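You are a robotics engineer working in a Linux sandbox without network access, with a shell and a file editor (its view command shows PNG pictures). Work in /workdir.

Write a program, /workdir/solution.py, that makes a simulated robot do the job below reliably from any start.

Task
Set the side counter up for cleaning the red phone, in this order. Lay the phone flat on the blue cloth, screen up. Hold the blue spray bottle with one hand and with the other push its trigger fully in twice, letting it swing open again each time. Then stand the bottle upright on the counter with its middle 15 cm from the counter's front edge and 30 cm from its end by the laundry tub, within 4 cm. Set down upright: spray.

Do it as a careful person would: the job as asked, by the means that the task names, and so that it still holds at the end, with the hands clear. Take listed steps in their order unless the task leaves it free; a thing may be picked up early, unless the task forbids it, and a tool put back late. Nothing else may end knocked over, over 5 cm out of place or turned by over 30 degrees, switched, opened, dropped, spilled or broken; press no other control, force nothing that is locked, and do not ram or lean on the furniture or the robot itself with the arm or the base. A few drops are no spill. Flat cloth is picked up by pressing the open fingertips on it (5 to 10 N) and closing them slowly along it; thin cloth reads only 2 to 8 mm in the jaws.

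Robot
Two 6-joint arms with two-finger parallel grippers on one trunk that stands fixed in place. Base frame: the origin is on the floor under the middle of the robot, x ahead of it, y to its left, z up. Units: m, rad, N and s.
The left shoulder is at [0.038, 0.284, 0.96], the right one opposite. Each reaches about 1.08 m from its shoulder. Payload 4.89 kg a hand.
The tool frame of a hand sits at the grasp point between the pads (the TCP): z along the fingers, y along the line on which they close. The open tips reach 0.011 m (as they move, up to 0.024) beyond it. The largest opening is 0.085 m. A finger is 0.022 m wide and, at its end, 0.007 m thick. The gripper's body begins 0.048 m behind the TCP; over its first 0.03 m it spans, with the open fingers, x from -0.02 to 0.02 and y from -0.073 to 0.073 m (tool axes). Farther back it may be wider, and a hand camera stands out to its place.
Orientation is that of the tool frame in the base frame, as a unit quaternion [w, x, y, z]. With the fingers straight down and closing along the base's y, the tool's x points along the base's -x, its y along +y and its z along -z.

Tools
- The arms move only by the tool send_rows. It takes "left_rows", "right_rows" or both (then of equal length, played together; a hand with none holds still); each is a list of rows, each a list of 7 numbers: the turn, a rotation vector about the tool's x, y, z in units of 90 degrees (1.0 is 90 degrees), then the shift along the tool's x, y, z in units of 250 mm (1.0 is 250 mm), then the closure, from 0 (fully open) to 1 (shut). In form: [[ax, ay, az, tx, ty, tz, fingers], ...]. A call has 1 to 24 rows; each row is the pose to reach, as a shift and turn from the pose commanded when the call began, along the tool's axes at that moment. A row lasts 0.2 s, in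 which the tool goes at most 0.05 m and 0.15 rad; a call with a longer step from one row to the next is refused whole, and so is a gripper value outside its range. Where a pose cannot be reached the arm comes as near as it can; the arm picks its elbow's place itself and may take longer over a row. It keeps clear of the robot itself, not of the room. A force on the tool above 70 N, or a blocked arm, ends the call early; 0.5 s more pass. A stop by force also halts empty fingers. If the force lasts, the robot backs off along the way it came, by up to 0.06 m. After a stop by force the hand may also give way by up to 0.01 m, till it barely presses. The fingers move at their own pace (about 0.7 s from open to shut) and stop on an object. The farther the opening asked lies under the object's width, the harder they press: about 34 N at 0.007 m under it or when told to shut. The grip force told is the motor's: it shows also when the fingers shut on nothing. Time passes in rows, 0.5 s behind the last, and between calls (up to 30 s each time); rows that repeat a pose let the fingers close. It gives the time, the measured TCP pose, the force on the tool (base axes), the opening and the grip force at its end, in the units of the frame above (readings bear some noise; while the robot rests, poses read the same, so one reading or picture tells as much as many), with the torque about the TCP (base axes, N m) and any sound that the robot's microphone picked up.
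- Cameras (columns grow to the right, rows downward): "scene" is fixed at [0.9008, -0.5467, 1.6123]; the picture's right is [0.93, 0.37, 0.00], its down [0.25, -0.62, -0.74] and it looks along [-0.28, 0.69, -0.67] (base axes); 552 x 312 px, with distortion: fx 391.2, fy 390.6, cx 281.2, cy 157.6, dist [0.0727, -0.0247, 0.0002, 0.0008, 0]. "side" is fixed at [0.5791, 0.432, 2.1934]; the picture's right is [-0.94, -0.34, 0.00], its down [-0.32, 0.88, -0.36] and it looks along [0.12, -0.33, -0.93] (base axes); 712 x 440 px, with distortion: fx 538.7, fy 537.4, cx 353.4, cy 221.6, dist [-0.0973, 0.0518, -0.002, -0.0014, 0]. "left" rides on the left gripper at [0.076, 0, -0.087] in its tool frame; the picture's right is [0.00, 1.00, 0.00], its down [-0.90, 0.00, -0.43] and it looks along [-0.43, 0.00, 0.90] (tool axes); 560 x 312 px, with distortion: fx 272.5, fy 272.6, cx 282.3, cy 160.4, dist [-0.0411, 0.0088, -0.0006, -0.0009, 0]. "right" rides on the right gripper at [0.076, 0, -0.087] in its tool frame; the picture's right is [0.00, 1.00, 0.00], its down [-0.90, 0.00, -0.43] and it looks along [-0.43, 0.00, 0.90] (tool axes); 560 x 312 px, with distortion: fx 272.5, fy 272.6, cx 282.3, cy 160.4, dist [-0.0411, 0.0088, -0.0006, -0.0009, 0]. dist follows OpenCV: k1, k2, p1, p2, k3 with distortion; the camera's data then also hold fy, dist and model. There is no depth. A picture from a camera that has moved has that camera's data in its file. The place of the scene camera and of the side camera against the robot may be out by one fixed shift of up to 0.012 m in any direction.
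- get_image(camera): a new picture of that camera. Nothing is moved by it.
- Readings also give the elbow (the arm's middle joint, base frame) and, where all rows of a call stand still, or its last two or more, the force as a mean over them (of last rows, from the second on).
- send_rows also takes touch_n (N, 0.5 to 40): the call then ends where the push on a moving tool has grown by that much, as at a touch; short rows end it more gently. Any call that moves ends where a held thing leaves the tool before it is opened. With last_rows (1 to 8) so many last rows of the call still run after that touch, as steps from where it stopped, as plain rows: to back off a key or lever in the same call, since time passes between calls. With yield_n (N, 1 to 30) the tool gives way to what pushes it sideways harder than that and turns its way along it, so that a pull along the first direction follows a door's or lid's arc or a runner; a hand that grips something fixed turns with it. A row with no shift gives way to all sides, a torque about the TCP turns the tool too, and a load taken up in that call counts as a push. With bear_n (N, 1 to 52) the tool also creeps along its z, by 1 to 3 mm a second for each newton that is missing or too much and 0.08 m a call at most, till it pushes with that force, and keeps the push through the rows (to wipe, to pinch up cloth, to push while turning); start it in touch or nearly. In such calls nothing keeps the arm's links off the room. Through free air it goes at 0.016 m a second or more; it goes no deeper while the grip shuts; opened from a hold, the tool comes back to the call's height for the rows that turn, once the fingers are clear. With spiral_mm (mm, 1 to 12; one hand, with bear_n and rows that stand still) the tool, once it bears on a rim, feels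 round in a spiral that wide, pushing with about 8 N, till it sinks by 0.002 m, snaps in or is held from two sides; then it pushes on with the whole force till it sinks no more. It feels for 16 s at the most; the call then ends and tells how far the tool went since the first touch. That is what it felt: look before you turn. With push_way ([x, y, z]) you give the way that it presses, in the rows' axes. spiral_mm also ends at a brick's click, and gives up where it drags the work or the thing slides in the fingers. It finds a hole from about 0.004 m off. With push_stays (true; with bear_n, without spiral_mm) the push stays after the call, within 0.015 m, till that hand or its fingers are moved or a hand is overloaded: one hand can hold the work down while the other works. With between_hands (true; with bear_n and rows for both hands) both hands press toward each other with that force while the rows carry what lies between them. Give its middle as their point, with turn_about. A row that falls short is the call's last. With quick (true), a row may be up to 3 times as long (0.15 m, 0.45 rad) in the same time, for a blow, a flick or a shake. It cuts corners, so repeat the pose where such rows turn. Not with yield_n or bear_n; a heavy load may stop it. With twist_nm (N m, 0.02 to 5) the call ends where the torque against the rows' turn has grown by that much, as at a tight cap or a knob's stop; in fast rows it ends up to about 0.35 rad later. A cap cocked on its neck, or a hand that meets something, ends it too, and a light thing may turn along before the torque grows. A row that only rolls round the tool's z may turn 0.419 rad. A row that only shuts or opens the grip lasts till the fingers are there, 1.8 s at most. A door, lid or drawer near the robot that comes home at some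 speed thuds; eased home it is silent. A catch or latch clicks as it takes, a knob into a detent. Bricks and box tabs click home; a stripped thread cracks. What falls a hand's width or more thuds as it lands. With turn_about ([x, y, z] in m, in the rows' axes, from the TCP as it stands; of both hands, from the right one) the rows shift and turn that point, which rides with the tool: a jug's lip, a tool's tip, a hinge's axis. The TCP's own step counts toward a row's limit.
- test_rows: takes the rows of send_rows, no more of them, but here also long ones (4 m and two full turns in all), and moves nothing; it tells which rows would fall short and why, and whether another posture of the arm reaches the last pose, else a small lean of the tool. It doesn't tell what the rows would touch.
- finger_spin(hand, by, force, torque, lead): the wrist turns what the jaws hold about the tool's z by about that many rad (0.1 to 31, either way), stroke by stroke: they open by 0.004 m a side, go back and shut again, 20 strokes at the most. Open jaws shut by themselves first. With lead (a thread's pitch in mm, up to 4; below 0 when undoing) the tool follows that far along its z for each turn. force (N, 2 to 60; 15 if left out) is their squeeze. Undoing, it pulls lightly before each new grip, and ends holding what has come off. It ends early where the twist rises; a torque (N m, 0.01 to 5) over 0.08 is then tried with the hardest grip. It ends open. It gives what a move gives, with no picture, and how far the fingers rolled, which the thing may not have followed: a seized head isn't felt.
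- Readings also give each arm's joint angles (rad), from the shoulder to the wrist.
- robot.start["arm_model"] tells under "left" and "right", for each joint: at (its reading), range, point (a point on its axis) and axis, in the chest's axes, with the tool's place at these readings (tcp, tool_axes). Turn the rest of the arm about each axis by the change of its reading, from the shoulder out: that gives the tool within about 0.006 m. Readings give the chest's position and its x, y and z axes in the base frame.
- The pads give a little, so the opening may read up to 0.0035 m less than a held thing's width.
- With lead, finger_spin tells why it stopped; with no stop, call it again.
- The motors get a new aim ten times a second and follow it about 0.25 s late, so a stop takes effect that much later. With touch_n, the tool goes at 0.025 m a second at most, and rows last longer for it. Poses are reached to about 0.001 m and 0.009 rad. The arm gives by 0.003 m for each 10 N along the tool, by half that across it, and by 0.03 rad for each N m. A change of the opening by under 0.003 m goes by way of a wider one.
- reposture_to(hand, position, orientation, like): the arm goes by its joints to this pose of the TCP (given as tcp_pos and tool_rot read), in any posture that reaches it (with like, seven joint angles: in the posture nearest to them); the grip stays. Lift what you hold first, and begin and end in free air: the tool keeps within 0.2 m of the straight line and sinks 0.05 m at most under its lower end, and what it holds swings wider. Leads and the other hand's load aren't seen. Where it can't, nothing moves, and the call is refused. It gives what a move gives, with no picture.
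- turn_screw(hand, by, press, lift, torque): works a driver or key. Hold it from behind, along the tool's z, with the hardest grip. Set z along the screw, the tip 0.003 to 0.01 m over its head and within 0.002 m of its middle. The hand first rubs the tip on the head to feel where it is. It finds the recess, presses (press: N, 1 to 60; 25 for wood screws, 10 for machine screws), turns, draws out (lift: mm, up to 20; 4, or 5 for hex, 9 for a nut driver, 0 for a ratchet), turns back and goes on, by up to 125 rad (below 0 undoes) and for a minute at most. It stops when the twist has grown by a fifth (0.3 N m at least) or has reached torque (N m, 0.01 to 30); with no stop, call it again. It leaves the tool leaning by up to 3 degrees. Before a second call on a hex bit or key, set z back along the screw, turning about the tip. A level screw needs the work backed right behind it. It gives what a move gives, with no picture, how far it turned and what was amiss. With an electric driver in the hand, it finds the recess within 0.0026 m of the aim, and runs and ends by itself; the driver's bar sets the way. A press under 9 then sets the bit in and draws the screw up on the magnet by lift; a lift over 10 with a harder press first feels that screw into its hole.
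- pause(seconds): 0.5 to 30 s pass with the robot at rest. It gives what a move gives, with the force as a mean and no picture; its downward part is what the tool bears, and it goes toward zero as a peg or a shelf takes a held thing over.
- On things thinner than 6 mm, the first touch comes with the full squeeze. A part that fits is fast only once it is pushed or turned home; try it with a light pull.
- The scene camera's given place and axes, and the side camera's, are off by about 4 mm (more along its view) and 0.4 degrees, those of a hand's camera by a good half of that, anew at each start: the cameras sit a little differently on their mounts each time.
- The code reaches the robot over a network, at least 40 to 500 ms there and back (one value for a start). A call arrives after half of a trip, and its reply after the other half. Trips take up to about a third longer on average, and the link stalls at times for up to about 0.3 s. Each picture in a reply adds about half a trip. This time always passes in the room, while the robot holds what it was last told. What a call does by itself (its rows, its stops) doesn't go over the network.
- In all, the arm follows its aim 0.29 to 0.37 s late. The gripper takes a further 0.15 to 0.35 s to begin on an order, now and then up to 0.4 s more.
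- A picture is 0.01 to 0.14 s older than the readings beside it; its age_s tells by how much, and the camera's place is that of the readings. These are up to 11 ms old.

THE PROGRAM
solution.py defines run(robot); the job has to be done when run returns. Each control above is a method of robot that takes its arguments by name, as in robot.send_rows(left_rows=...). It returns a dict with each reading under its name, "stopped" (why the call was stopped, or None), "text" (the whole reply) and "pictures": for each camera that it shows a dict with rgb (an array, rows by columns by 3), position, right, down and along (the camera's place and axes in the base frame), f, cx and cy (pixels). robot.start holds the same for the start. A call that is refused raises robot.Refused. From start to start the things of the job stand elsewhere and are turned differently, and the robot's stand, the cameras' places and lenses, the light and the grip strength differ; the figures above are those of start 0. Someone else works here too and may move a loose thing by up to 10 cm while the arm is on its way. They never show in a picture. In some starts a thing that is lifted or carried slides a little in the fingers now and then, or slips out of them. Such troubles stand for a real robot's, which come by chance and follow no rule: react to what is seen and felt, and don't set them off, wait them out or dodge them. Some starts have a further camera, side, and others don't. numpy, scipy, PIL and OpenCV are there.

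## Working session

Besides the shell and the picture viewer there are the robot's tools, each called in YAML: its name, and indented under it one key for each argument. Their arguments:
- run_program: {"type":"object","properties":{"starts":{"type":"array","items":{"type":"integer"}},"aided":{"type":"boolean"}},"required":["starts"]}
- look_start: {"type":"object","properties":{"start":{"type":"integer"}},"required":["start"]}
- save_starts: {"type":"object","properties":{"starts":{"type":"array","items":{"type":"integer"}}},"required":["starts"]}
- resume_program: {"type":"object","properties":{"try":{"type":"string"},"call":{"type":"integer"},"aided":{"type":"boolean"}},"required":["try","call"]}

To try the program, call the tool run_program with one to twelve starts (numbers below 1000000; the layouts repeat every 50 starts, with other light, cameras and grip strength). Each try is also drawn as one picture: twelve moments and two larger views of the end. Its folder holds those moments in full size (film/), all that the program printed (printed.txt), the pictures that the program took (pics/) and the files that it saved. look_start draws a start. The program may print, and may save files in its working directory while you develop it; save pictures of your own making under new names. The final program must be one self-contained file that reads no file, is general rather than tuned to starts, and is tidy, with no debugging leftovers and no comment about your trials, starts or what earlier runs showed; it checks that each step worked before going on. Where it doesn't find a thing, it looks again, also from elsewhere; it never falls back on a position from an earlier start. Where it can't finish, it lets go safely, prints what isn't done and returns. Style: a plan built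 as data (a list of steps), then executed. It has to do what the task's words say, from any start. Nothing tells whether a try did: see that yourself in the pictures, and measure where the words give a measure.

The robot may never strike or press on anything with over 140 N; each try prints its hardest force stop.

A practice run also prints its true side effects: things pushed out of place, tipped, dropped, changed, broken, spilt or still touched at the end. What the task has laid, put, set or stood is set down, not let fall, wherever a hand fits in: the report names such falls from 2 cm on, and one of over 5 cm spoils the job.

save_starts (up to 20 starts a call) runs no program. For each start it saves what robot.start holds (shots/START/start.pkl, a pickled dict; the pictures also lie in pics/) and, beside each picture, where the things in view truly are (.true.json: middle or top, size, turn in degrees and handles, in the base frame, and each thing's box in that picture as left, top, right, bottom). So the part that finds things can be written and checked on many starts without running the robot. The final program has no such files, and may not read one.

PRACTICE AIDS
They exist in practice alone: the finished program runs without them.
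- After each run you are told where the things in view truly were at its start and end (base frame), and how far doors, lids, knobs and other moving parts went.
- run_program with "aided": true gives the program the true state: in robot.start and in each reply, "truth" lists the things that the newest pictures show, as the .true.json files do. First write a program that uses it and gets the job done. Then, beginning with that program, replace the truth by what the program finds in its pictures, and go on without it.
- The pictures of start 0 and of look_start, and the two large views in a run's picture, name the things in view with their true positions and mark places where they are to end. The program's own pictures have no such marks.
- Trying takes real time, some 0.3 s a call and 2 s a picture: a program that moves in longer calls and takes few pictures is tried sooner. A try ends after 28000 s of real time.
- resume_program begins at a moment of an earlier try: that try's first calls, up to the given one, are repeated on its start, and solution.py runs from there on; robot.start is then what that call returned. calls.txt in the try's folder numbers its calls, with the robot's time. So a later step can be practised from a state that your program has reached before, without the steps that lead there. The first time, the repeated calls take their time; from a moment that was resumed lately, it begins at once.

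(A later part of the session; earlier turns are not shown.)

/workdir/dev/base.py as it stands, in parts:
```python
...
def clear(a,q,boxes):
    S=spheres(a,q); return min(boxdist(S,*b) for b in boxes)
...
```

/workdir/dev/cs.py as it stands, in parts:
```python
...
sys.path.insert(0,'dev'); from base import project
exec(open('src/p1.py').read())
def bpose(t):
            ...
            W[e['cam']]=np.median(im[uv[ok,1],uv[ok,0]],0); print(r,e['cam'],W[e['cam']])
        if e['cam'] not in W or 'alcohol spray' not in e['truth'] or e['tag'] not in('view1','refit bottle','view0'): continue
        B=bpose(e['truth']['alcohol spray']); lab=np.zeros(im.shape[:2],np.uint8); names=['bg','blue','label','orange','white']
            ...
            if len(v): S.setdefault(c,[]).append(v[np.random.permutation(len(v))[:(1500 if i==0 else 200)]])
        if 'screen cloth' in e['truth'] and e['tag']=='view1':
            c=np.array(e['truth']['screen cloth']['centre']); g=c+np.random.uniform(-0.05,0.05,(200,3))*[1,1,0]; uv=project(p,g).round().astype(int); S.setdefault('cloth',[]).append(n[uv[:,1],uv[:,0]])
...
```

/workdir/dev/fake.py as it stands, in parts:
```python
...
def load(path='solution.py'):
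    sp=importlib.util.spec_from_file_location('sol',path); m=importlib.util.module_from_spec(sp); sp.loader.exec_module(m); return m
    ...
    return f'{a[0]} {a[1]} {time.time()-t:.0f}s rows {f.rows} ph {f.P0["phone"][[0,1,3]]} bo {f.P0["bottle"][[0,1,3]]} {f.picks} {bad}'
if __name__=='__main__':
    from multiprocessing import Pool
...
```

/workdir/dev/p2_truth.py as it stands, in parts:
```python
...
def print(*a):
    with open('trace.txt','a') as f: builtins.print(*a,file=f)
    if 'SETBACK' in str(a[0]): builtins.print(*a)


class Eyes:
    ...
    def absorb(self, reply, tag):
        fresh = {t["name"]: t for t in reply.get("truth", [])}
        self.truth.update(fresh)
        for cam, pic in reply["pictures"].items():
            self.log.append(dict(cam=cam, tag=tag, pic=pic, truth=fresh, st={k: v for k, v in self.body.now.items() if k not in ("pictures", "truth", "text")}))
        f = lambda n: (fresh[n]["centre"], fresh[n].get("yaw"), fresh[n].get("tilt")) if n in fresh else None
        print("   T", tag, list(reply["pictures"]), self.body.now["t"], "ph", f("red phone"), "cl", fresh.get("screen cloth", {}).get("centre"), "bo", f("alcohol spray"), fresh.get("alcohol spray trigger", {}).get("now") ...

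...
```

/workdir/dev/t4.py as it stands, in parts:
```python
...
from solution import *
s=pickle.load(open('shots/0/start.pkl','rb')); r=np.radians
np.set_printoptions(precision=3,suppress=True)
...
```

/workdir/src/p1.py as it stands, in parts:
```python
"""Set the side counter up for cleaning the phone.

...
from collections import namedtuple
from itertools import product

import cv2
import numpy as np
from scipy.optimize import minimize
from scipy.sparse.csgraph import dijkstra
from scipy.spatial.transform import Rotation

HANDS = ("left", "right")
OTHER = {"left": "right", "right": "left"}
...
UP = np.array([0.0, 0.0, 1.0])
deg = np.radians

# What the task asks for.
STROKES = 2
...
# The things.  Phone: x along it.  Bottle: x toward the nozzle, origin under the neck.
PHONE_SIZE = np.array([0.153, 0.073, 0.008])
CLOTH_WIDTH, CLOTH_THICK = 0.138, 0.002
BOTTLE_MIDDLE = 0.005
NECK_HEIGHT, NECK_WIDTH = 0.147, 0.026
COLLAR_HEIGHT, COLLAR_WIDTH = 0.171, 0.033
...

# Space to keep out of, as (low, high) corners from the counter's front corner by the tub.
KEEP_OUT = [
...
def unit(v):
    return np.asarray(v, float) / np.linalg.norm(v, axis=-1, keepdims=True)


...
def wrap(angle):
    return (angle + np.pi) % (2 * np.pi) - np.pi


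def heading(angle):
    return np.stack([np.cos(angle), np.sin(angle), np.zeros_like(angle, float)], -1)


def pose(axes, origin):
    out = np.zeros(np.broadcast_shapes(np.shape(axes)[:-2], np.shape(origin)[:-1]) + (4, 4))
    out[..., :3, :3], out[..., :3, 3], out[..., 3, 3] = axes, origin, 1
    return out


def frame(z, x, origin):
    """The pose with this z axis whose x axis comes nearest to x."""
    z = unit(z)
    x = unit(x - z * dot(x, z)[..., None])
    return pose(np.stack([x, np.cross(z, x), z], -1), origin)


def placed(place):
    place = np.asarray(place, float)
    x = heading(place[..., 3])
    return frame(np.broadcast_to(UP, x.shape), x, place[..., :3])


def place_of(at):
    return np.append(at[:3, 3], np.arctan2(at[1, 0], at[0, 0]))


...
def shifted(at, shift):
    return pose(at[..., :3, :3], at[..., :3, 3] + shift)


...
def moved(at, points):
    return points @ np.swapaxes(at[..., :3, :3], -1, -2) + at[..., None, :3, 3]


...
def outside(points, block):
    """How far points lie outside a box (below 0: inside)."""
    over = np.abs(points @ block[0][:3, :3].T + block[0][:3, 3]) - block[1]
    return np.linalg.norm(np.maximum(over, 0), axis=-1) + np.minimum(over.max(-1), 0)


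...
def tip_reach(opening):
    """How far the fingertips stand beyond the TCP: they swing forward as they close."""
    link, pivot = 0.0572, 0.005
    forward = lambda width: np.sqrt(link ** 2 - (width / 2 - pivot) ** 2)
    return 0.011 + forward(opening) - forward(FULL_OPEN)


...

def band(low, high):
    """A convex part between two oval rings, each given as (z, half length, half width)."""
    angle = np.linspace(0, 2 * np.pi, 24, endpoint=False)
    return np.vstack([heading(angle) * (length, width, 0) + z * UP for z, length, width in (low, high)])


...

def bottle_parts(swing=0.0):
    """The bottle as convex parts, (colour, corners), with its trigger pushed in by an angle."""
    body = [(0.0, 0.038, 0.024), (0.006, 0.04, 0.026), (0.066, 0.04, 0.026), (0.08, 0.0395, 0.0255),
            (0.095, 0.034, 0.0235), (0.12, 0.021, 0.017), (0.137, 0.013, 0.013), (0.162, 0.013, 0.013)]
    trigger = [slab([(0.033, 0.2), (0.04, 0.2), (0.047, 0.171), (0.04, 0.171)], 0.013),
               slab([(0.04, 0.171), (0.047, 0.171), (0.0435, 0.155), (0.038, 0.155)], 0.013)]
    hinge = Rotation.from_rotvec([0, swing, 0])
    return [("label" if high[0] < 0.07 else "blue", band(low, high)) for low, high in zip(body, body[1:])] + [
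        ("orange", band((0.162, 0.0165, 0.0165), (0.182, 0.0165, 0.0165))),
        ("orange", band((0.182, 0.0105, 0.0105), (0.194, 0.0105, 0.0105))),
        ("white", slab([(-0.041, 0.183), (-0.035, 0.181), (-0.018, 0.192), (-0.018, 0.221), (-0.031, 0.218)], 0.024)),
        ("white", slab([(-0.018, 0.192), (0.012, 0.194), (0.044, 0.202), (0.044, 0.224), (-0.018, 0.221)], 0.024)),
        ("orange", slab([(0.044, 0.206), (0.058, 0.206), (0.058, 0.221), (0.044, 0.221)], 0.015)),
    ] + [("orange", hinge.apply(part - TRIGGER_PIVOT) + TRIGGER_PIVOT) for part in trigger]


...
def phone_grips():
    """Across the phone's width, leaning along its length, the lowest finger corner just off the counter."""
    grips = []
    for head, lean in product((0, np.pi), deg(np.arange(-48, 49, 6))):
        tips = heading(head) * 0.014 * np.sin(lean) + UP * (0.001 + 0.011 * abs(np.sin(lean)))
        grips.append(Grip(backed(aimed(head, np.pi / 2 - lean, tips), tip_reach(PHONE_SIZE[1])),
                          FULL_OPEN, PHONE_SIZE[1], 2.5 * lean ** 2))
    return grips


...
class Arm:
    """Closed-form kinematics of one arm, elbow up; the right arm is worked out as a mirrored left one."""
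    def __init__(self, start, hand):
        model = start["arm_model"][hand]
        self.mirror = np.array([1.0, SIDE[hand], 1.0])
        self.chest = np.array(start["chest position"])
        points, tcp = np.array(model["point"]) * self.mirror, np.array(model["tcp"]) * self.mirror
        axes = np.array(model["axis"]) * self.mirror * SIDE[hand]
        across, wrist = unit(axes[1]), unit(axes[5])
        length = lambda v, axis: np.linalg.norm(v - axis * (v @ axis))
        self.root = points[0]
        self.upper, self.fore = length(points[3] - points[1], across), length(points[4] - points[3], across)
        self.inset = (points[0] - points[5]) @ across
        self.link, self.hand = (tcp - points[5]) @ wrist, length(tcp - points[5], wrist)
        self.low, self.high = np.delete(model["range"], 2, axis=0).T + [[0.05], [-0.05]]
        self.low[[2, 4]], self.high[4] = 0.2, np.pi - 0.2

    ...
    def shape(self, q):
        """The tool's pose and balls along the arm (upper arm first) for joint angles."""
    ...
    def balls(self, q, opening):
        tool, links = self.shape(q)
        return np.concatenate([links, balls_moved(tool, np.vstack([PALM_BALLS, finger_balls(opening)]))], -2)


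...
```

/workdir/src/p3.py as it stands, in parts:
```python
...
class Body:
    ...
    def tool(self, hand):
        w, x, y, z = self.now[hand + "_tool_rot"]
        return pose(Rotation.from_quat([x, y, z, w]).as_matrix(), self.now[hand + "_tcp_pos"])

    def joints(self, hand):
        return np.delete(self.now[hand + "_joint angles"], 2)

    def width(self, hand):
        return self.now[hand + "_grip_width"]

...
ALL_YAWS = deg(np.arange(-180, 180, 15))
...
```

View /workdir/dev/m1.png

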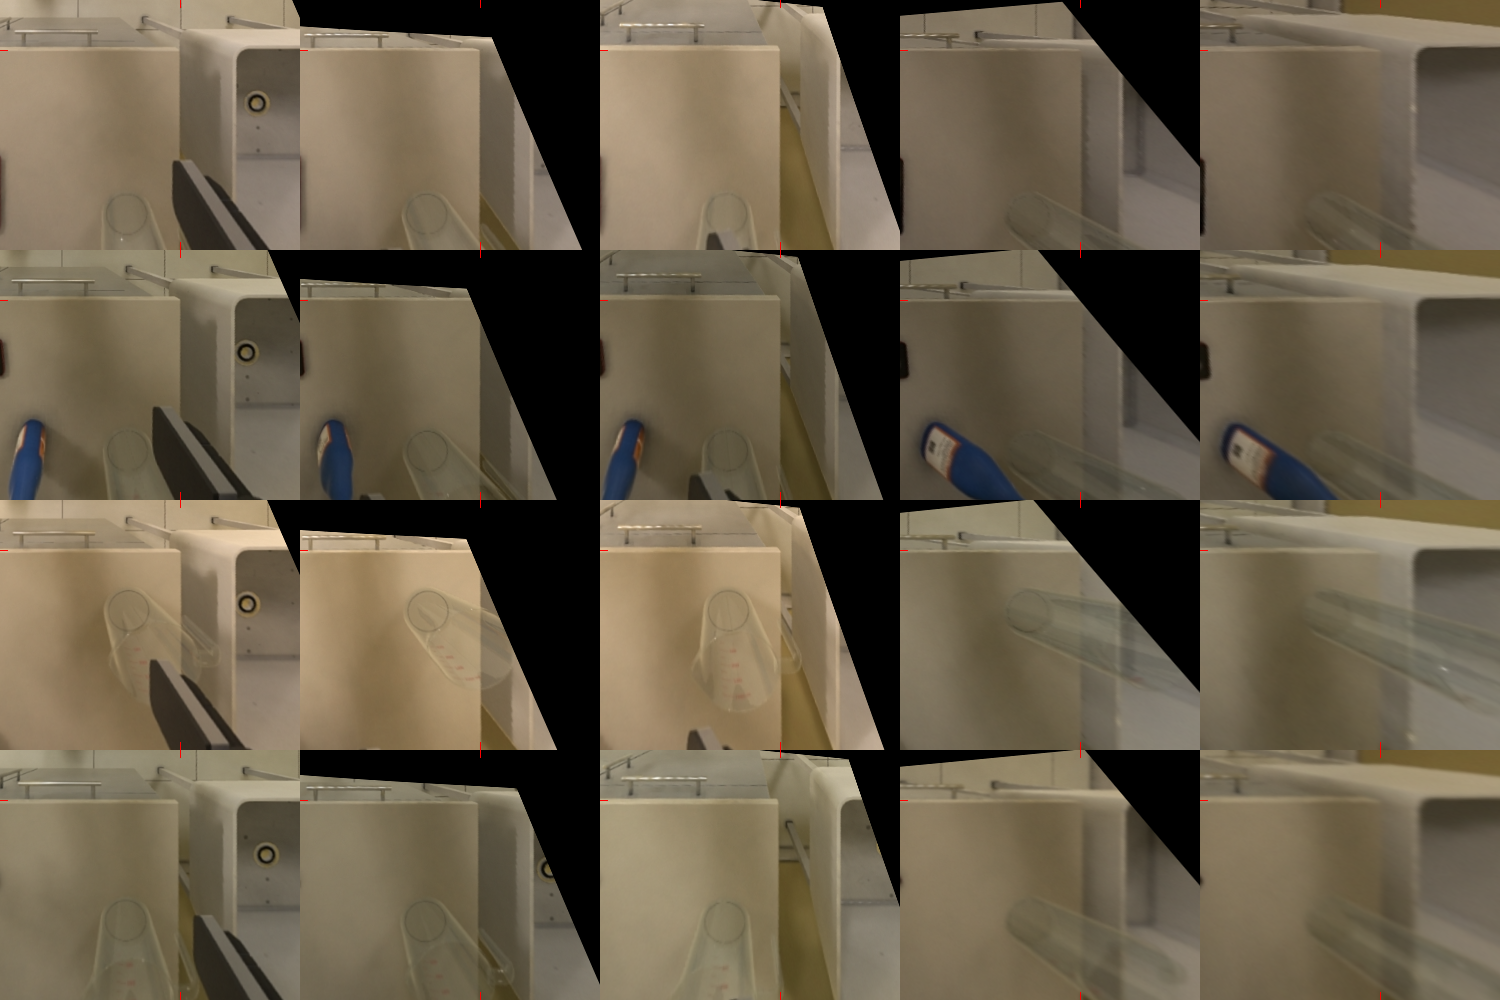

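```bash
cd /workdir && export OMP_NUM_THREADS=1 OPENBLAS_NUM_THREADS=1 && cat > src/p2.py <<'E'

# ---------------------------------------------------------------- seeing

COLOURS = ("none", "blue", "label", "orange", "white")


def ramp(value, zero, width):
    return np.clip((value - zero) / width, -1, 1)


def grid(at, xs, ys):
    """Points of a pose's x-y plane, as rows of x and columns of y."""
    return moved(at, np.stack(np.meshgrid(xs, ys, [0.0], indexing="ij"), -1)[:, :, 0])


class Picture:
    """A hand camera's picture, with the parts that the robot itself fills marked as unknown."""

    def __init__(self, data, hand):
        self.data, self.hand, self.eye = data, hand, np.array(data["position"])
        self.axes = np.array([data["right"], data["down"], data["along"]])
        self.light = np.log(cv2.GaussianBlur(data["rgb"].astype(np.float32), (0, 0), 0.6) + 4)
        self.known = np.ones(self.light.shape[:2], np.float32)
        self.maps, self.stack = {}, None

    def project(self, points):
        local = (points - self.eye) @ self.axes.T
        x, y = np.moveaxis(local[..., :2] / np.maximum(local[..., 2:], 0.01), -1, 0)
        k1, k2, p1, p2, k3 = self.data.get("dist", np.zeros(5))
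        r = np.minimum(x * x + y * y, 2.0)
        gain = 1 + r * (k1 + r * (k2 + r * k3)) + 2 * p1 * y.clip(-2, 2) + 2 * p2 * x.clip(-2, 2)
        return np.stack([self.data["f"] * (x * gain + p2 * r) + self.data["cx"],
                         self.data.get("fy", self.data["f"]) * (y * gain + p1 * r) + self.data["cy"]], -1)

    def sample(self, image, points):
        """An image's values where a grid of points shows; 0 beyond its border."""
        return cv2.remap(image, self.project(points).astype(np.float32), None, cv2.INTER_LINEAR)

    def hide(self, parts, balls):
        for corners in parts:
            cv2.fillConvexPoly(self.known, cv2.convexHull(self.project(corners).astype(np.int32)), 0)
        for ball in balls:
            way = ball[:3] - self.eye
            depth = way @ self.axes[2]
            if depth > 1.5 * ball[3] and depth > 0.5 * np.linalg.norm(way):
                radius = self.data["f"] * ball[3] * np.linalg.norm(way) / depth ** 2
                cv2.circle(self.known, self.project(ball[:3]).astype(int).tolist(), int(radius) + 2, 0, -1)

    def classify(self, counter_colour):
        """Evidence from -1 to 1 for each colour, measured against the counter's so that the light drops out."""
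        red, green, blue = np.moveaxis(self.light - counter_colour, -1, 0)
        reddish, bluish = red - green, blue - green
        least = lambda *maps: np.min(maps, axis=0)
        deep_blue = ramp(bluish, 0.27, 0.08)
        orange = least(ramp(reddish, np.minimum(0.16 - 0.1 * bluish, 0.32), 0.08), ramp(-bluish, 0.22, 0.15),
                       ramp(-reddish, -0.75, 0.1))
        pale = least(ramp(green, -0.8, 0.2), ramp(-np.abs(blue - red), -0.32, 0.1))
        phone = np.maximum(ramp(-green, 0.85, 0.35), least(ramp(reddish, 0.4, 0.2), ramp(bluish, -0.45, 0.1)))
        cloth = least(ramp(blue - red, 0.24, 0.12), ramp(-bluish, -0.33, 0.05))
        bottle = np.maximum(deep_blue, orange) > 0
        maps = {"none": 0 * pale, "blue": deep_blue, "orange": 2 * orange, "white": 0.3 * (pale - 1),
                "label": 0.5 * np.max([deep_blue, orange, pale - 1], axis=0),
                "phone": phone * ~bottle, "cloth": cloth * ~(bottle | (phone > 0))}
        self.maps = {name: (image * self.known).astype(np.float32) for name, image in maps.items()}
        self.stack = np.array([self.maps[colour] for colour in COLOURS])

    def match(self, parts):
        """The colour index and the evidence at each pixel that coloured convex parts would cover."""
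        spots = self.project(np.vstack([corners for _, corners in parts]))
        size = self.known.shape[::-1]
        low, high = np.clip([spots.min(0), spots.max(0) + 2], 0, size).astype(int)
        if (high <= low).any():
            return np.zeros(0, int), np.zeros(0)
        outlines = np.split(((spots - low) * 16).astype(np.int32), np.cumsum([len(c) for _, c in parts])[:-1])
        canvas = np.zeros((high - low)[::-1], np.uint8)
        for index in np.argsort([-np.linalg.norm(corners.mean(0) - self.eye) for _, corners in parts]):
            cv2.fillConvexPoly(canvas, cv2.convexHull(outlines[index]), COLOURS.index(parts[index][0]), shift=4)
        rows, columns = np.nonzero(canvas)
        colours = canvas[rows, columns]
        return colours, self.stack[colours, rows + low[1], columns + low[0]]


def flat_template(size, yaw, cell, reach):
    """Weights for a rectangle seen from above: above 0 just inside its outline, below 0 just outside."""
    ticks = np.arange(-reach, reach + 1) * cell
    over = np.abs(grid(placed([0, 0, 0, -yaw]), ticks, ticks)[..., :2]) - np.array(size[:2]) / 2
    beyond = over.max(-1)
    band = np.where(beyond < 0, 0.1 + 0.9 * (beyond > -0.012), 1.0 * (beyond < 0.012))
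    return (-ramp(beyond, 0, max(cell, 0.0015)) * band).astype(np.float32)


def search_flat(pictures, name, at, spans, cell, yaws):
    """The best place for a flat thing within spans of a pose: (place, agreement, share of it in view)."""
    size = FLAT_SIZES[name]
    reach = int((np.hypot(*size[:2]) / 2 + 0.018) / cell)
    xs, ys = (np.arange(round(low / cell) - reach, round(high / cell) + reach + 1) * cell for low, high in spans)
    points = grid(shifted(at, size[2] * UP), xs, ys)
    views = np.array([picture.sample(picture.maps[name], points) for picture in pictures])
    evidence = views.sum(0) / np.maximum(np.abs(views).sum(0), 1)
    templates = [flat_template(size, yaw, cell, reach) for yaw in yaws]
    scores = np.array([cv2.matchTemplate(evidence, template, cv2.TM_CCORR) for template in templates])
    turn, row, column = np.unravel_index(scores.argmax(), scores.shape)
    products = evidence[row:row + 2 * reach + 1, column:column + 2 * reach + 1] * templates[turn]
    halves = [products[templates[turn] > 0], products[templates[turn] < 0]]
    place = np.append(points[row + reach, column + reach] - size[2] * UP, place_of(at)[3] + yaws[turn])
    return (place, min(half.sum() / max(np.abs(half).sum(), 1) for half in halves),
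            np.abs(halves[0]).sum() / templates[turn].clip(0).sum())


def fit_flat(pictures, name, place):
    """A flat thing's place, refined from a rough one, or None if the pictures do not show it there."""
    for span, cell, turns in ((0.02, 0.002, np.arange(-12, 13, 3)), (0.004, 0.001, np.arange(-3, 3.1, 0.75))):
        place, agreement, seen = search_flat(pictures, name, placed(place), [(-span, span)] * 2, cell, deg(turns))
    if DEBUG is not None: DEBUG.append((name, round(float(agreement), 2), round(float(seen), 2)))
    return place if agreement > 0.55 and seen > 0.3 else None


def find_flat(pictures, name, counter):
    rough = search_flat(pictures, name, counter, WORK_AREA, 0.004, deg(np.arange(-90, 90, 6)))[0]
    return fit_flat(pictures, name, rough)


def bottle_match(pictures, at, swing=0.0):
    parts = [(colour, moved(at, corners)) for colour, corners in bottle_parts(swing)]
    return [np.concatenate(column) for column in zip(*(picture.match(parts) for picture in pictures))]


def bottle_score(pictures, at, swing=0.0):
    return bottle_match(pictures, at, swing)[1].sum()


def fit_bottle(pictures, at, slack):
    """The bottle's pose, refined from a rough one, or None if the pictures do not show it there.

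    slack tells how far it may be out: along x, y and z, and about them, in the base frame.
    """
    slack = np.array(slack)
    free, pivot = slack > 0, moved(at, NECK_HEIGHT * UP[None])[0]
    weight = 0.004 * np.abs(bottle_match(pictures, at)[1]).sum()

    def varied(values):
        change = np.zeros(6)
        change[free] = values * slack[free]
        turn = Rotation.from_rotvec(change[3:]).as_matrix()
        return pose(turn, pivot - turn @ pivot + change[:3]) @ at

    values = np.zeros(free.sum())
    for spread in (0.8, 0.3):
        simplex = values + spread * np.vstack([0 * values, np.eye(len(values))])
        values = minimize(lambda v: weight * v @ v - bottle_score(pictures, varied(v)), values, method="Nelder-Mead",
                          options={"initial_simplex": simplex, "xatol": 0.04, "fatol": np.inf, "maxfev": 400}).x
    colours, evidence = bottle_match(pictures, varied(values))
    blue, orange = (evidence[colours == COLOURS.index(colour)] for colour in ("blue", "orange"))
    if DEBUG is not None: DEBUG.append(("bottle", round(float(blue.sum() / max(np.abs(blue).sum(), 1)), 2), round(float(orange.sum() / max(np.abs(orange).sum(), 1)), 2), int(np.abs(blue).sum()), int(np.abs(orange).sum())))
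    shown = blue.sum() > 0.6 * np.abs(blue).sum() + 100 and orange.sum() > -0.2 * np.abs(orange).sum()
    return varied(values) if shown and np.abs(values).max() < 3 else None


STANDING = (0.007, 0.007, 0, 0, 0, 0.15)
IN_HAND = (0.005, 0.005, 0.01, 0.08, 0.08, 0.06)


def find_bottle(pictures, counter):
    """Where the bottle stands: its axis from the colours along it, then its heading from its shape."""
    points = grid(counter, *(np.arange(low, high, 0.004) for low, high in WORK_AREA))
    marks = [("blue", 0.085), ("blue", 0.11), ("blue", 0.13), ("blue", 0.15), ("orange", COLLAR_HEIGHT)]
    votes = sum(picture.sample(picture.maps[colour], points + height * UP)
                for picture in pictures for colour, height in marks)
    votes = cv2.GaussianBlur(votes, (0, 0), 1.5)
    foot = points[np.unravel_index(votes.argmax(), votes.shape)]
    at = max((placed([*foot, yaw]) for yaw in ALL_YAWS), key=lambda at: bottle_score(pictures, at))
    at = fit_bottle(pictures, at, STANDING)
    return None if at is None else place_of(at)


def edge_profile(pictures, at, across, along):
    """How sharply the colour changes along a pose's x, over a stretch of its y, in all pictures alike."""
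    points, profiles = grid(at, across, along), []
    for picture in pictures:
        light = cv2.GaussianBlur(picture.sample(picture.light, points), (1, 9), 0)
        seen = cv2.erode(picture.sample(picture.known, points), np.ones((9, 9))) > 0.99
        change = np.linalg.norm(np.gradient(light, axis=0), axis=-1)
        profiles.append(np.where(seen.mean(1) > 0.3, (change.clip(0, 0.15) * seen).sum(1) / seen.sum(1).clip(1), np.nan))
    counts = np.isfinite(profiles).sum(0)
    return np.exp(np.nansum(np.log(np.array(profiles) + 1e-4), axis=0) / counts.clip(1)) * (counts > 1)


def first_edge(across, profile, share):
    """Where the first clear peak of a profile lies, or None."""
    peaks = find_peaks(profile, prominence=max(share * profile.max(), 2 * np.median(profile[:20])))[0]
    return across[peaks[0]] if len(peaks) else None


def find_counter(pictures):
    """The pose of the counter's front corner by the tub, x into the counter, or None."""
    cloth = search_flat(pictures, "cloth", ROUGH_COUNTER, WORK_AREA, 0.004, deg(np.arange(-45, 45, 6)))[0]
    sights = [(picture, fit_flat([picture], "cloth", cloth)) for picture in pictures]
    sights = [(picture, place) for picture, place in sights if place is not None]
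    if len({picture.hand for picture, _ in sights}) < 2:
        return None
    eyes = np.array([picture.eye for picture, _ in sights])
    ways = unit([place[:3] + CLOTH_THICK * UP for _, place in sights] - eyes)
    normals = np.eye(3) - ways[:, :, None] * ways[:, None]
    height = np.linalg.solve(normals.sum(0), (normals @ eyes[..., None]).sum(0))[2, 0] - CLOTH_THICK

    outward, wide = np.arange(0, 0.3, 0.002), np.arange(-0.3, 0.3, 0.004)
    toward_front = [placed([ROUGH_COUNTER[0, 3] + 0.15, 0, height, np.pi + yaw]) for yaw in deg(np.arange(-6, 6.1, 0.5))]
    profile, at = max(((edge_profile(pictures, at, outward, wide), at) for at in toward_front), key=lambda p: p[0].max())
    front = first_edge(outward, profile, 0.2)
    if front is None:
        return None
    at = at @ placed([front, 0, 0, -np.pi / 2])
    outward = np.arange(0.25, 0.8, 0.002)
    profile = edge_profile([p for p in pictures if p.hand == "left"], at, outward, np.arange(-0.3, -0.02, 0.004))
    end = first_edge(outward, profile, 0.5)
    return None if end is None else at @ placed([end, 0, 0, -np.pi / 2])
E
python3 - <<'E'
s=open('src/p1.py').read()
s=s.replace("from scipy.optimize import minimize\n","from scipy.optimize import minimize\nfrom scipy.signal import find_peaks\n")
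s=s.replace("from itertools import product\n","from functools import lru_cache\nfrom itertools import product\n")
s=s.replace("deg = np.radians\n","deg = np.radians\nALL_YAWS = deg(np.arange(-180, 180, 15))\n")
s=s.replace("PHONE_SIZE = np.array([0.153, 0.073, 0.008])\nCLOTH_WIDTH, CLOTH_THICK = 0.138, 0.002\n","PHONE_WIDTH, CLOTH_THICK = 0.073, 0.002\nFLAT_SIZES = {\"phone\": (0.153, PHONE_WIDTH, 0.007), \"cloth\": (0.138, 0.138, CLOTH_THICK)}\n").replace("PHONE_SIZE[1]","PHONE_WIDTH")
s=s.replace("def bottle_parts(","@lru_cache\ndef bottle_parts(")
s=s.replace('''def band(low, high):''','''def finger_parts(opening):
    """The fingers as convex parts: each a pad, and the links behind it."""
    y, tip = opening / 2, tip_reach(opening)
    ring = lambda z, half, inner, outer: [(x, across, z) for x in (-half, half) for across in (inner, outer)]
    pad = ring(tip + 0.002, 0.013, y - 0.002, y + 0.009) + ring(tip - 0.04, 0.014, y - 0.002, y + 0.018)
    links = ring(tip - 0.033, 0.02, y + 0.002, y + 0.025) + ring(-0.06, 0.022, y - 0.005, y + 0.04)
    return [np.array(part) * (1, side, 1) for part in (pad, links) for side in (1, -1)]


def band(low, high):''')
s=s.replace('''# Space to keep out of,''','''# The part of the counter that is searched for things: x and y ranges from its front corner by the tub.
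WORK_AREA = [(0.0, 0.42), (-0.95, -0.05)]

# Space to keep out of,''')
s=s.replace('''def place_of(at):''','''ROUGH_COUNTER = placed([0.6, 0.5, 0.9, 0.0])   # where to start looking for that corner


def place_of(at):''')
open('src/p1.py','w').write(s)
E
cat > dev/vt.py <<'E'
"""vision test on logs"""
import pickle,glob,sys,time,numpy as np,cv2
DEBUG=[]
exec(open('src/p1.py').read()); exec(open('src/p2.py').read())
np.set_printoptions(precision=1,suppress=True,linewidth=200)
START=pickle.load(open('shots/0/start.pkl','rb')); ARMS={h:Arm(START,h) for h in HANDS}
def toolof(st,h):
    w,x,y,z=st[h+'_tool_rot']; return pose(Rotation.from_quat([x,y,z,w]).as_matrix(),st[h+'_tcp_pos'])
def mk(e,W):
    h=e['cam']; st=e['st']; p=Picture(e['pic'],h); o=OTHER[h]
    p.hide([moved(toolof(st,h),q) for q in finger_parts(st[h+'_grip_width'])],ARMS[o].balls(np.delete(st[o+'_joint angles'],2),st[o+'_grip_width']))
    if h not in W:
        g=grid(ROUGH_COUNTER,np.arange(0.04,0.25,0.01),np.arange(-0.8,-0.2,0.01)); W[h]=np.median(p.sample(p.light,g)[p.sample(p.known,g)>0.99],0)
    p.classify(W[h]); return p
def tplace(T,n):
    if n=='phone': t=T['red phone']; return np.array([*t['centre'][:2],t['centre'][2]-0.004,deg(t['yaw']+90)])
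    if n=='cloth': t=T['screen cloth']; d=np.subtract(t['corners'][0],t['corners'][1]); return np.array([*t['centre'][:2],0.896,np.arctan2(d[1],d[0])])
    t=T['alcohol spray']; yaw=deg(t['yaw']+180); return np.append(np.array(t['centre'])-0.0095*heading(yaw)-0.1122*UP,yaw)
def err(a,b,n):
    if a is None: return 'NONE'
    k={'phone':2,'cloth':4}.get(n,1); return np.append((a-b)[:3]*1000,np.degrees(wrap(k*(a[3]-b[3]))/k))
def show(ps,at=None,out='dev/m1.png',maps=('phone','cloth','blue','orange')):
    rows=[]
    for p in ps:
        im=p.data['rgb'][...,::-1].copy(); im[p.known<0.5]=im[p.known<0.5]//2+np.uint8([0,60,0])
        if at is not None:
            for c,q in bottle_parts(): cv2.polylines(im,[cv2.convexHull((p.project(moved(at,q))*16).astype(np.int32))],True,(255,255,255),1,shift=4)
        f=lambda a,b,c:(127+127*np.dstack([p.maps[k].clip(-1,1) for k in(a,b,c)])).astype(np.uint8)
        rows.append(np.hstack([im,f('blue','white','orange'),f('cloth','cloth','phone')]))
    cv2.imwrite(out,np.vstack(rows))
if __name__=='__main__':
  for r in sorted(sum((glob.glob(f'runs/{a}/log.pkl') for a in sys.argv[1:]),[])):
    L=[e for e in pickle.load(open(r,'rb')) if e['cam'] in HANDS and e['tag']!='start']; W={}; T={}
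    for e in L[:6]: T.update(e['truth'])
    t=time.time(); ps=[mk(e,W) for e in L[:6]]; C=find_counter(ps); DEBUG.clear()
    print(r,'counter',err(None if C is None else place_of(C),np.array([0.6,T['side counter']['top'][1]+0.38,0.896,0]),''),f'{time.time()-t:.1f}s')
    if C is None: continue
    P={'bottle':find_bottle(ps,C),'phone':find_flat(ps,'phone',C),'cloth':find_flat(ps,'cloth',C)}
    print('   ',*[f'{n} {err(P[n],tplace(T,n),n)}' for n in P],DEBUG,f'{time.time()-t:.1f}s')
    out=[]
    for e in L[6:]:
        T.update(e['truth']); DEBUG.clear()
        if e['tag'].startswith('refit'):
            n=e['tag'][6:]; tp=tplace(T,n); g=tp+np.append(np.random.uniform(-1,1,2)*0.006,[C[2,3]-0.896,np.random.uniform(-0.07,0.07)]); p=mk(e,W)
            if n=='phone': a=fit_flat([p],n,g)
            else: a=fit_bottle([p],placed(g),STANDING); a=None if a is None else place_of(a)
            out.append(f'{n[0]}{err(a,tp,n)}{DEBUG[0][1:3]}')
    print('   ',*out)
E
python3 dev/vt.py '00[45]*'
```

```text
runs/004_start1/log.pkl counter [94.  -6.  -2.   2.5] 1.6s
    bottle [-1.1 -2.1 -1.8 -0.1] phone NONE cloth [-1.7 -1.4 -2.  -0.7] [('bottle', 0.8, 0.7, 2915, 1308), ('phone', -0.33, 0.95), ('cloth', 0.94, 0.96)] 2.5s
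    p[-0.9  2.  -2.  -0.1](0.91, 0.92) p[-0.7  2.5 -2.   0.3](0.87, 0.91) p[ 0.   1.6 -2.  -0.2](0.79, 0.93) b[ 7.8  9.4 -2.  -0.5](0.97, 0.75) b[ 2.2  3.2 -2.   4.9](0.98, 0.5) b[-6.9 -6.5 -2.   3.9](0.92, 0.54)
runs/004_start4/log.pkl counter [22.6 -1.9 -7.4  3. ] 1.6s
    bottle [ 7.   2.5 -7.2  2.8] phone [ 4.2  2.7 -7.4 -0.2] cloth [ 4.9  1.6 -7.4 -0.2] [('bottle', 0.74, 0.75, 2832, 2027), ('phone', 0.84, 0.95), ('cloth', 0.9, 0.98)] 2.5s
    p[ 2.4  1.7 -7.4 -0.4](0.83, 0.91) p[ 2.2  3.3 -7.4 -0.4](0.65, 0.89) p[ 3.1  1.5 -7.4  0.1](0.76, 0.91) b[ 2.8  3.2 -7.4  4.1](0.62, 0.37) bNONE(0.6, 0.46) b[ -4.4 -13.9  -7.4  -3.6](0.69, 0.5) bNONE(0.56, 0.36) b[13.9 21.9 -7.4 -1.6](0.96, 0.66) b[ 7.7 12.  -7.4 -3.1](0.98, 0.28) b[-3.3 -7.6 -7.4  1.2](0.93, 0.26)
runs/005_start10/log.pkl counter [56.  2. -6.  0.] 1.5s
    bottle [ 4.  -0.2 -5.8  0.3] phone [ 3.2 -1.5 -6.   1. ] cloth [ 2.2  0.  -6.  -0.2] [('bottle', 0.87, 0.63, 2759, 1244), ('phone', 0.9, 0.96), ('cloth', 0.94, 0.97)] 2.5s
    p[ 2.4  0.1 -6.   0.2](0.8, 0.91) p[ 4.5 -1.8 -6.   0.8](0.88, 0.92) p[ 2.8  1.  -6.  -1.4](0.83, 0.86) b[12.7 -5.8 -6.  -0.8](0.94, 0.9) b[15.1 -7.4 -6.  -1.2](0.97, 0.94) b[ 9.6 -3.8 -6.   4.4](0.98, 0.62)
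runs/005_start11/log.pkl counter [ 6.  -6.   3.7  0. ] 1.5s
    bottle [-0.6 -2.1  3.9 -0.3] phone [-0.4 -2.9  3.7 -0.3] cloth [-0.1 -1.   3.7 -0.2] [('bottle', 0.9, 0.68, 2922, 1140), ('phone', 0.78, 0.84), ('cloth', 0.94, 0.94)] 2.4s
    p[-0.1  1.7  3.7  0.5](0.79, 0.8) p[-1.8  0.7  3.7 -0.2](0.82, 0.52)
runs/005_start2/log.pkl counter [ 2.   0.  -0.5  0. ] 1.6s
    bottle [-1.5  0.6 -0.3 -0. ] phone [-2.   1.8 -0.5  1. ] cloth [-1.9  2.8 -0.5 -0.2] [('bottle', 0.86, 0.62, 5012, 1501), ('phone', 0.84, 0.88), ('cloth', 0.96, 0.95)] 2.5s
    p[ 1.9  3.1 -0.5 -0.5](0.85, 0.88) p[ 1.5  3.  -0.5  0. ](0.91, 0.88)
runs/005_start5/log.pkl counter [52.   0.  -1.8  0. ] 2.3s
    bottle [ 1.2 -4.4 -1.6  0.4] phone [-2.  -2.  -1.8  0. ] cloth [-0.8 -1.9 -1.8 -0.2] [('bottle', 0.95, 0.72, 2817, 2298), ('phone', 0.88, 0.94), ('cloth', 0.92, 0.97)] 3.4s
    p[-0.5 -2.9 -1.8 -0.2](0.9, 0.92) p[ 1.4 -2.2 -1.8 -0.8](0.88, 0.9) p[-0.8 -1.4 -1.8  0. ](0.86, 0.87) b[-3.7 -2.3 -1.8 -0.9](0.99, 0.85) b[-4.2 -2.4 -1.8  1.7](0.98, 0.7) b[-3.9 -2.8 -1.8 -0.2](0.97, 0.8) b[-1.2 -4.1 -1.8  0.3](0.99, 0.8) b[-0.3 -4.8 -1.8  1.7](0.82, 0.83) b[ 0.2 -5.3 -1.8  0.6](0.88, 0.93) b[ 0.7 -6.7 -1.8  0.7](0.92, 0.93)
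runs/005_start6/log.pkl counter NONE 1.6s
runs/005_start7/log.pkl counter [-6.   4.  -4.2  0. ] 1.7s
    bottle [ 2.9  1.2 -4.   1.4] phone [-0.7 -0.  -4.2  1. ] cloth [ 0.8 -1.9 -4.2 -0.2] [('bottle', 0.8, 0.84, 2994, 2412), ('phone', 0.86, 0.91), ('cloth', 0.91, 0.98)] 2.7s
    p[ 0.1  0.8 -4.2  0.7](0.9, 0.9) p[ 3.   0.4 -4.2 -0. ](0.82, 0.9)
runs/005_start8/log.pkl counter NONE 1.9s
runs/005_start9/log.pkl counter [-2.   0.  -4.6  0. ] 1.6s
    bottle [ 0.3 -1.6 -4.4 -1.4] phone [-0.3  0.8 -4.6  0.8] cloth [ 0.9  1.1 -4.6 -0.2] [('bottle', 0.75, 0.56, 2602, 1173), ('phone', 0.83, 0.82), ('cloth', 0.96, 0.85)] 2.6s
    p[-1.9  1.3 -4.6  0.4](0.88, 0.92) p[-1.5 -0.4 -4.6 -0.8](0.57, 0.88) p[-1.2  1.  -4.6  0.1](0.74, 0.92) b[24.7  9.8 -4.6 -2.1](0.97, 0.75) b[  9.4   4.4  -4.6 -10.2](0.98, 0.31) b[-8.1 -4.6 -4.6  0. ](0.94, 0.36)
```

```bash
cd /workdir && export OMP_NUM_THREADS=1 OPENBLAS_NUM_THREADS=1 && cat > dev/v2.py <<'E'
import sys; A=sys.argv[1:]; exec(open('dev/vt.py').read().split("if __name__")[0])
rows=[]
for a in A:
    r,ix=a.split(':'); L=pickle.load(open(glob.glob(f'runs/*{r}/log.pkl')[-1],'rb')); W={}; mk(L[4],W); mk(L[5],W)
    for i in ix.split(','):
        e=L[int(i)]; show([mk(e,W)],placed(tplace(e['truth'],'bottle')) if 'alcohol spray' in e['truth'] else None,'/tmp/a.png'); rows.append(cv2.imread('/tmp/a.png'))
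cv2.imwrite('dev/m1.png',np.vstack(rows))
E
python3 dev/v2.py 005_start9:20,22,27 004_start4:21,22
```

```text
(no output)
```

View /workdir/dev/m1.png

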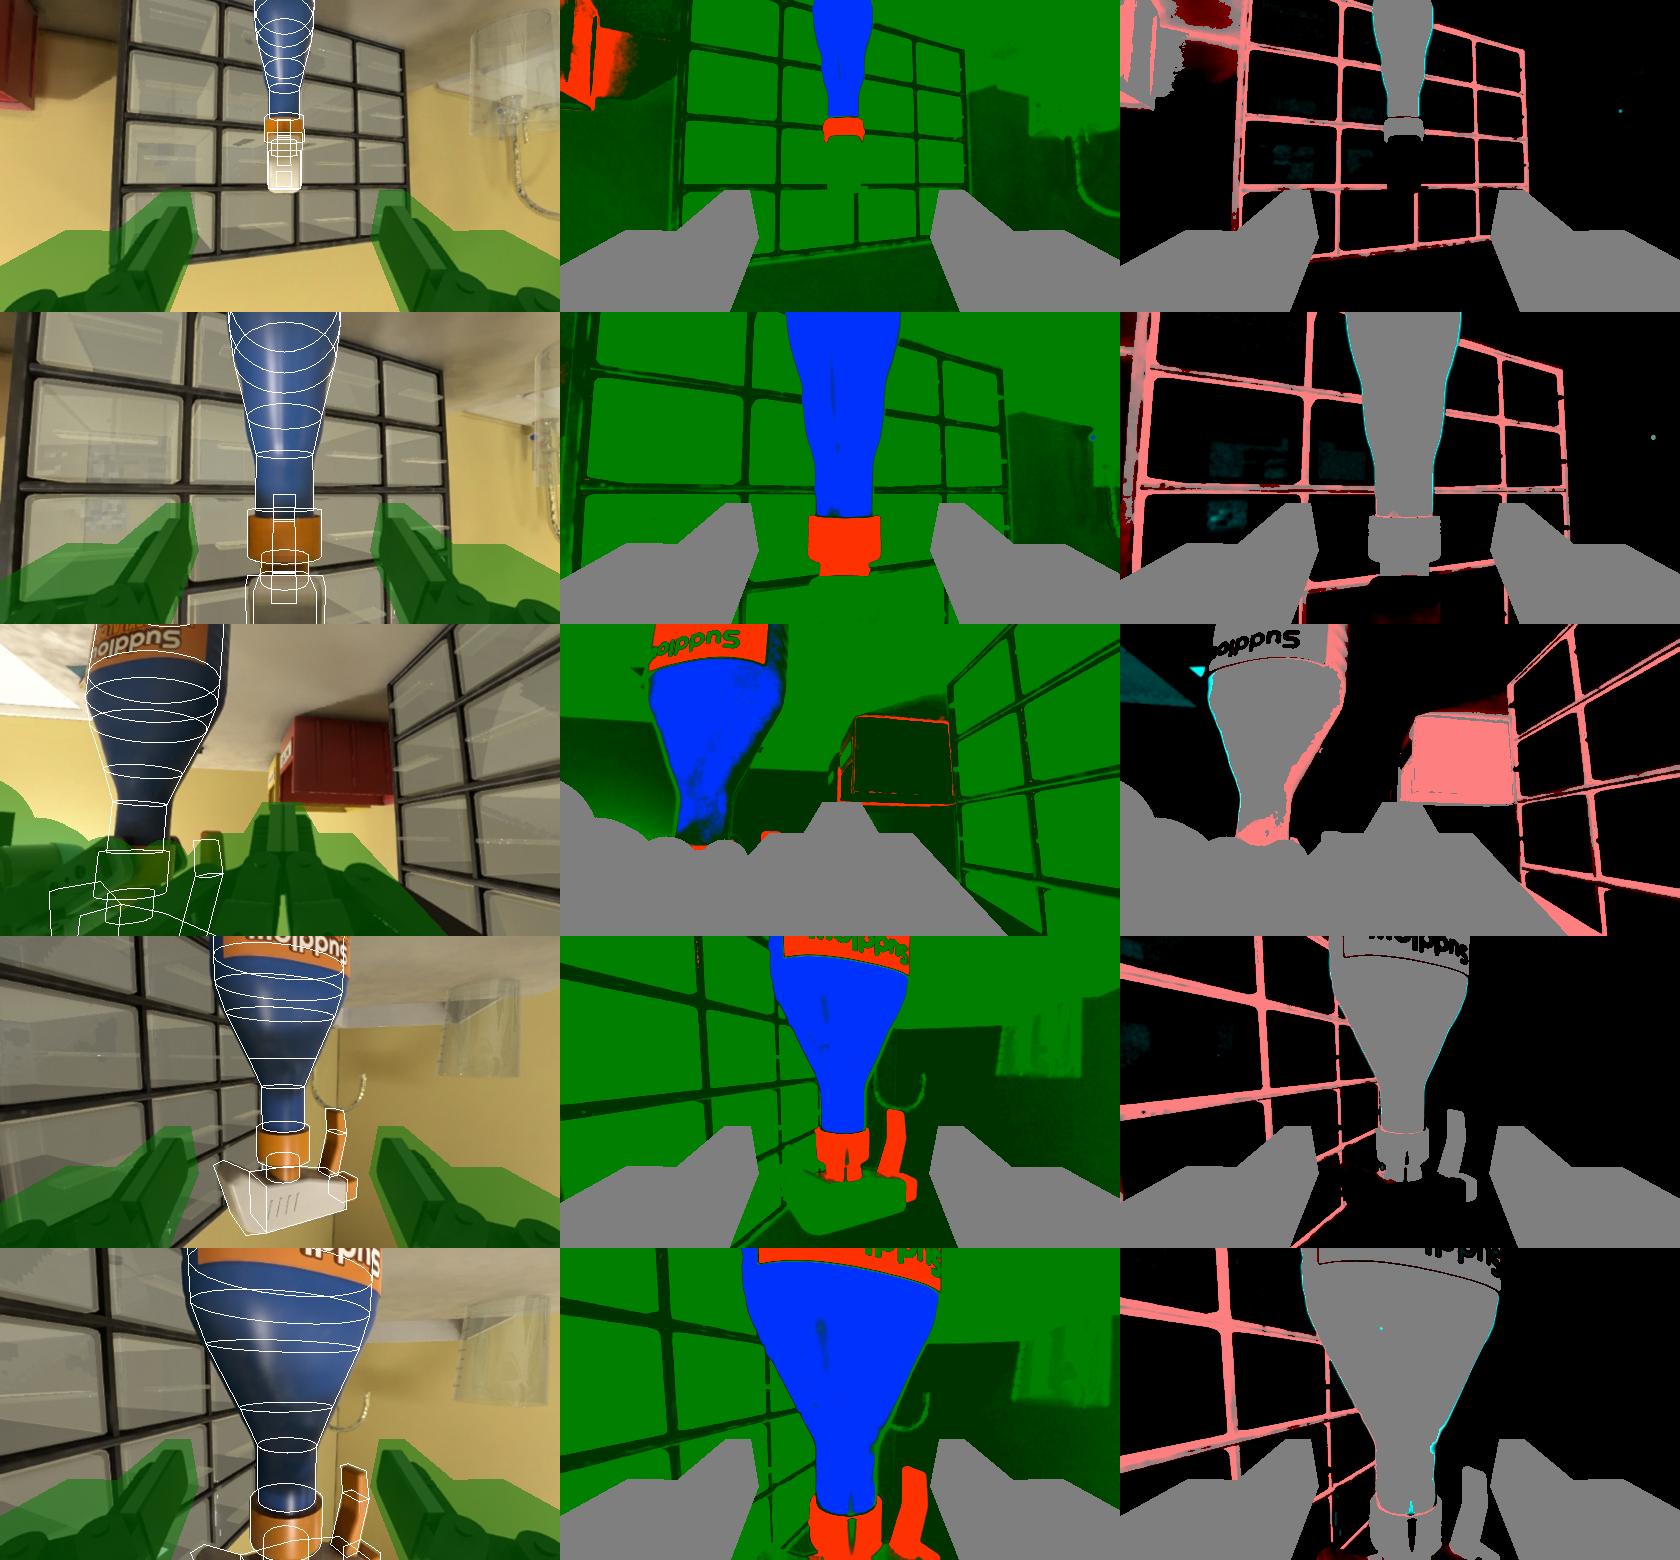

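```bash
cd /workdir && export OMP_NUM_THREADS=1 OPENBLAS_NUM_THREADS=1 && python3 - <<'E'
s=open('src/p2.py').read()
s=s.replace('''        deep_blue = ramp(bluish, 0.27, 0.08)
''','''        dark = ramp(-green, 0.85, 0.35)
        deep_blue = np.maximum(ramp(bluish, 0.27, 0.08), least(ramp(blue - red, 0.2, 0.25), dark))
''')
s=s.replace("phone = np.maximum(ramp(-green, 0.85, 0.35),","phone = np.maximum(dark,")
s=s.replace("bottle = np.maximum(deep_blue, orange) > 0","bottle = np.maximum(ramp(bluish, 0.27, 0.08), orange) > 0")
s=s.replace('''        self.maps = {name: (image * self.known).astype(np.float32) for name, image in maps.items()}
''','''        self.maps = {name: (image * self.known).astype(np.float32) for name, image in maps.items()}
        self.maps["orange"] += (1 - self.known) * maps["orange"].clip(0)
''')
s=s.replace('''        profiles.append(np.where(seen.mean(1) > 0.3, (change.clip(0, 0.15) * seen).sum(1) / seen.sum(1).clip(1), np.nan))
''','''        profiles.append([np.median(row[keep]) if keep.mean() > 0.5 else np.nan for row, keep in zip(change, seen)])
''')
s=s.replace("STANDING = (0.007, 0.007, 0, 0, 0, 0.15)","STANDING = (0.007, 0.007, 0.004, 0, 0, 0.15)")
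open('src/p2.py','w').write(s)
E
cat > dev/cal.py <<'E'
"""calibrate the bottle's body profile against logged close pictures (per-picture lateral shift free)"""
import sys; exec(open('dev/vt.py').read().split("if __name__")[0])
np.set_printoptions(precision=4)
D=[]
for r in sorted(glob.glob('runs/00[45]*/log.pkl')):
    L=pickle.load(open(r,'rb')); W={}; mk(L[4],W); mk(L[5],W); held=0
    for e in L[6:]:
        if e['tag']=='held': held+=1
        if (e['tag']=='refit bottle' or (e['tag']=='held' and held<=2)) and 'alcohol spray' in e['truth']: D.append([mk(e,W),placed(tplace(e['truth'],'bottle'))])
print(len(D))
rest=[p for p in bottle_parts() if p[0] in('orange','white')]
Z=[0.0,0.006,None,0.08,0.095,0.11,0.125,0.139,0.162]
def parts(v):
    n=v[0]; ang=np.linspace(0,2*np.pi,24,endpoint=False); H=heading(ang)
    def ring(z,a,b):
        e=2/(2+(n-2)*np.clip((a-0.013)/0.027,0,1)); return np.sign(H)*np.abs(H)**e*(a,b,0)+z*UP
    R=[(0,v[2]-.002,v[3]-.002),(0.006,v[2],v[3]),(v[1],v[2],v[3]),(0.08,v[4],v[5]),(0.095,v[6],v[7]),(0.11,v[8],v[9]),(0.125,v[10],v[11]),(0.139,v[12],v[12]),(0.162,v[13],v[13])]
    col=[('orange',band((0.162,v[14],v[14]),(0.182,v[14],v[14])))]
    return [('label' if i<2 else 'blue',np.vstack([ring(*a),ring(*b)])) for i,(a,b) in enumerate(zip(R,R[1:]))]+col+rest[1:]
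v=np.array([2.3,0.068,0.04,0.026,0.0395,0.0255,0.034,0.0235,0.026,0.0196,0.0186,0.0158,0.013,0.013,0.0165]); st=np.array([0.2,0.002]+[0.0006]*13)
sc=lambda p,at,P: p.match([(c,moved(at,q)) for c,q in P])[1].sum()
for it in range(5):
    P=parts(v)
    for d in D:
        p=d[0]; f=lambda u:shifted(d[1],0.002*(u[0]*p.axes[0]+u[1]*p.axes[1]))
        d[1]=f(minimize(lambda u:-sc(p,f(u),P),[0,0],method='Nelder-Mead',options=dict(initial_simplex=[[0,0],[.7,0],[0,.7]],xatol=0.05,fatol=1e9)).x)
    tot=lambda v:(lambda P:sum(sc(p,at,P) for p,at in D))(parts(v)); best=tot(v)
    for k in range(len(v)):
        for sg in(1,-1):
            while 1:
                w=v.copy(); w[k]+=sg*st[k]; t=tot(w)
                if t>best: best,v=t,w
                else: break
    st*=0.65; print(it,best,v)
E
python3 dev/cal.py
```

```text
36
0 542795.5 [2.1    0.07   0.0418 0.0254 0.0407 0.0243 0.0334 0.0205 0.0254 0.0184 0.0168 0.0164 0.0124 0.013  0.0159]
1 546879.94 [2.1    0.0713 0.0426 0.0254 0.0411 0.0247 0.0346 0.0205 0.0262 0.018  0.0168 0.0168 0.0124 0.0126 0.0159]
2 548553.75 [2.1845 0.0713 0.0416 0.0249 0.0411 0.0247 0.0343 0.0208 0.0264 0.018  0.0176 0.0168 0.0124 0.0126 0.0159]
3 548815.3 [2.2394 0.0713 0.0417 0.0247 0.0408 0.0249 0.0342 0.0206 0.0264 0.018  0.0176 0.017  0.0124 0.0126 0.0161]
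4 549067.0 [2.2394 0.0713 0.0418 0.0247 0.0408 0.0249 0.0343 0.0206 0.0263 0.0179 0.0176 0.017  0.0124 0.0126 0.0161]
```

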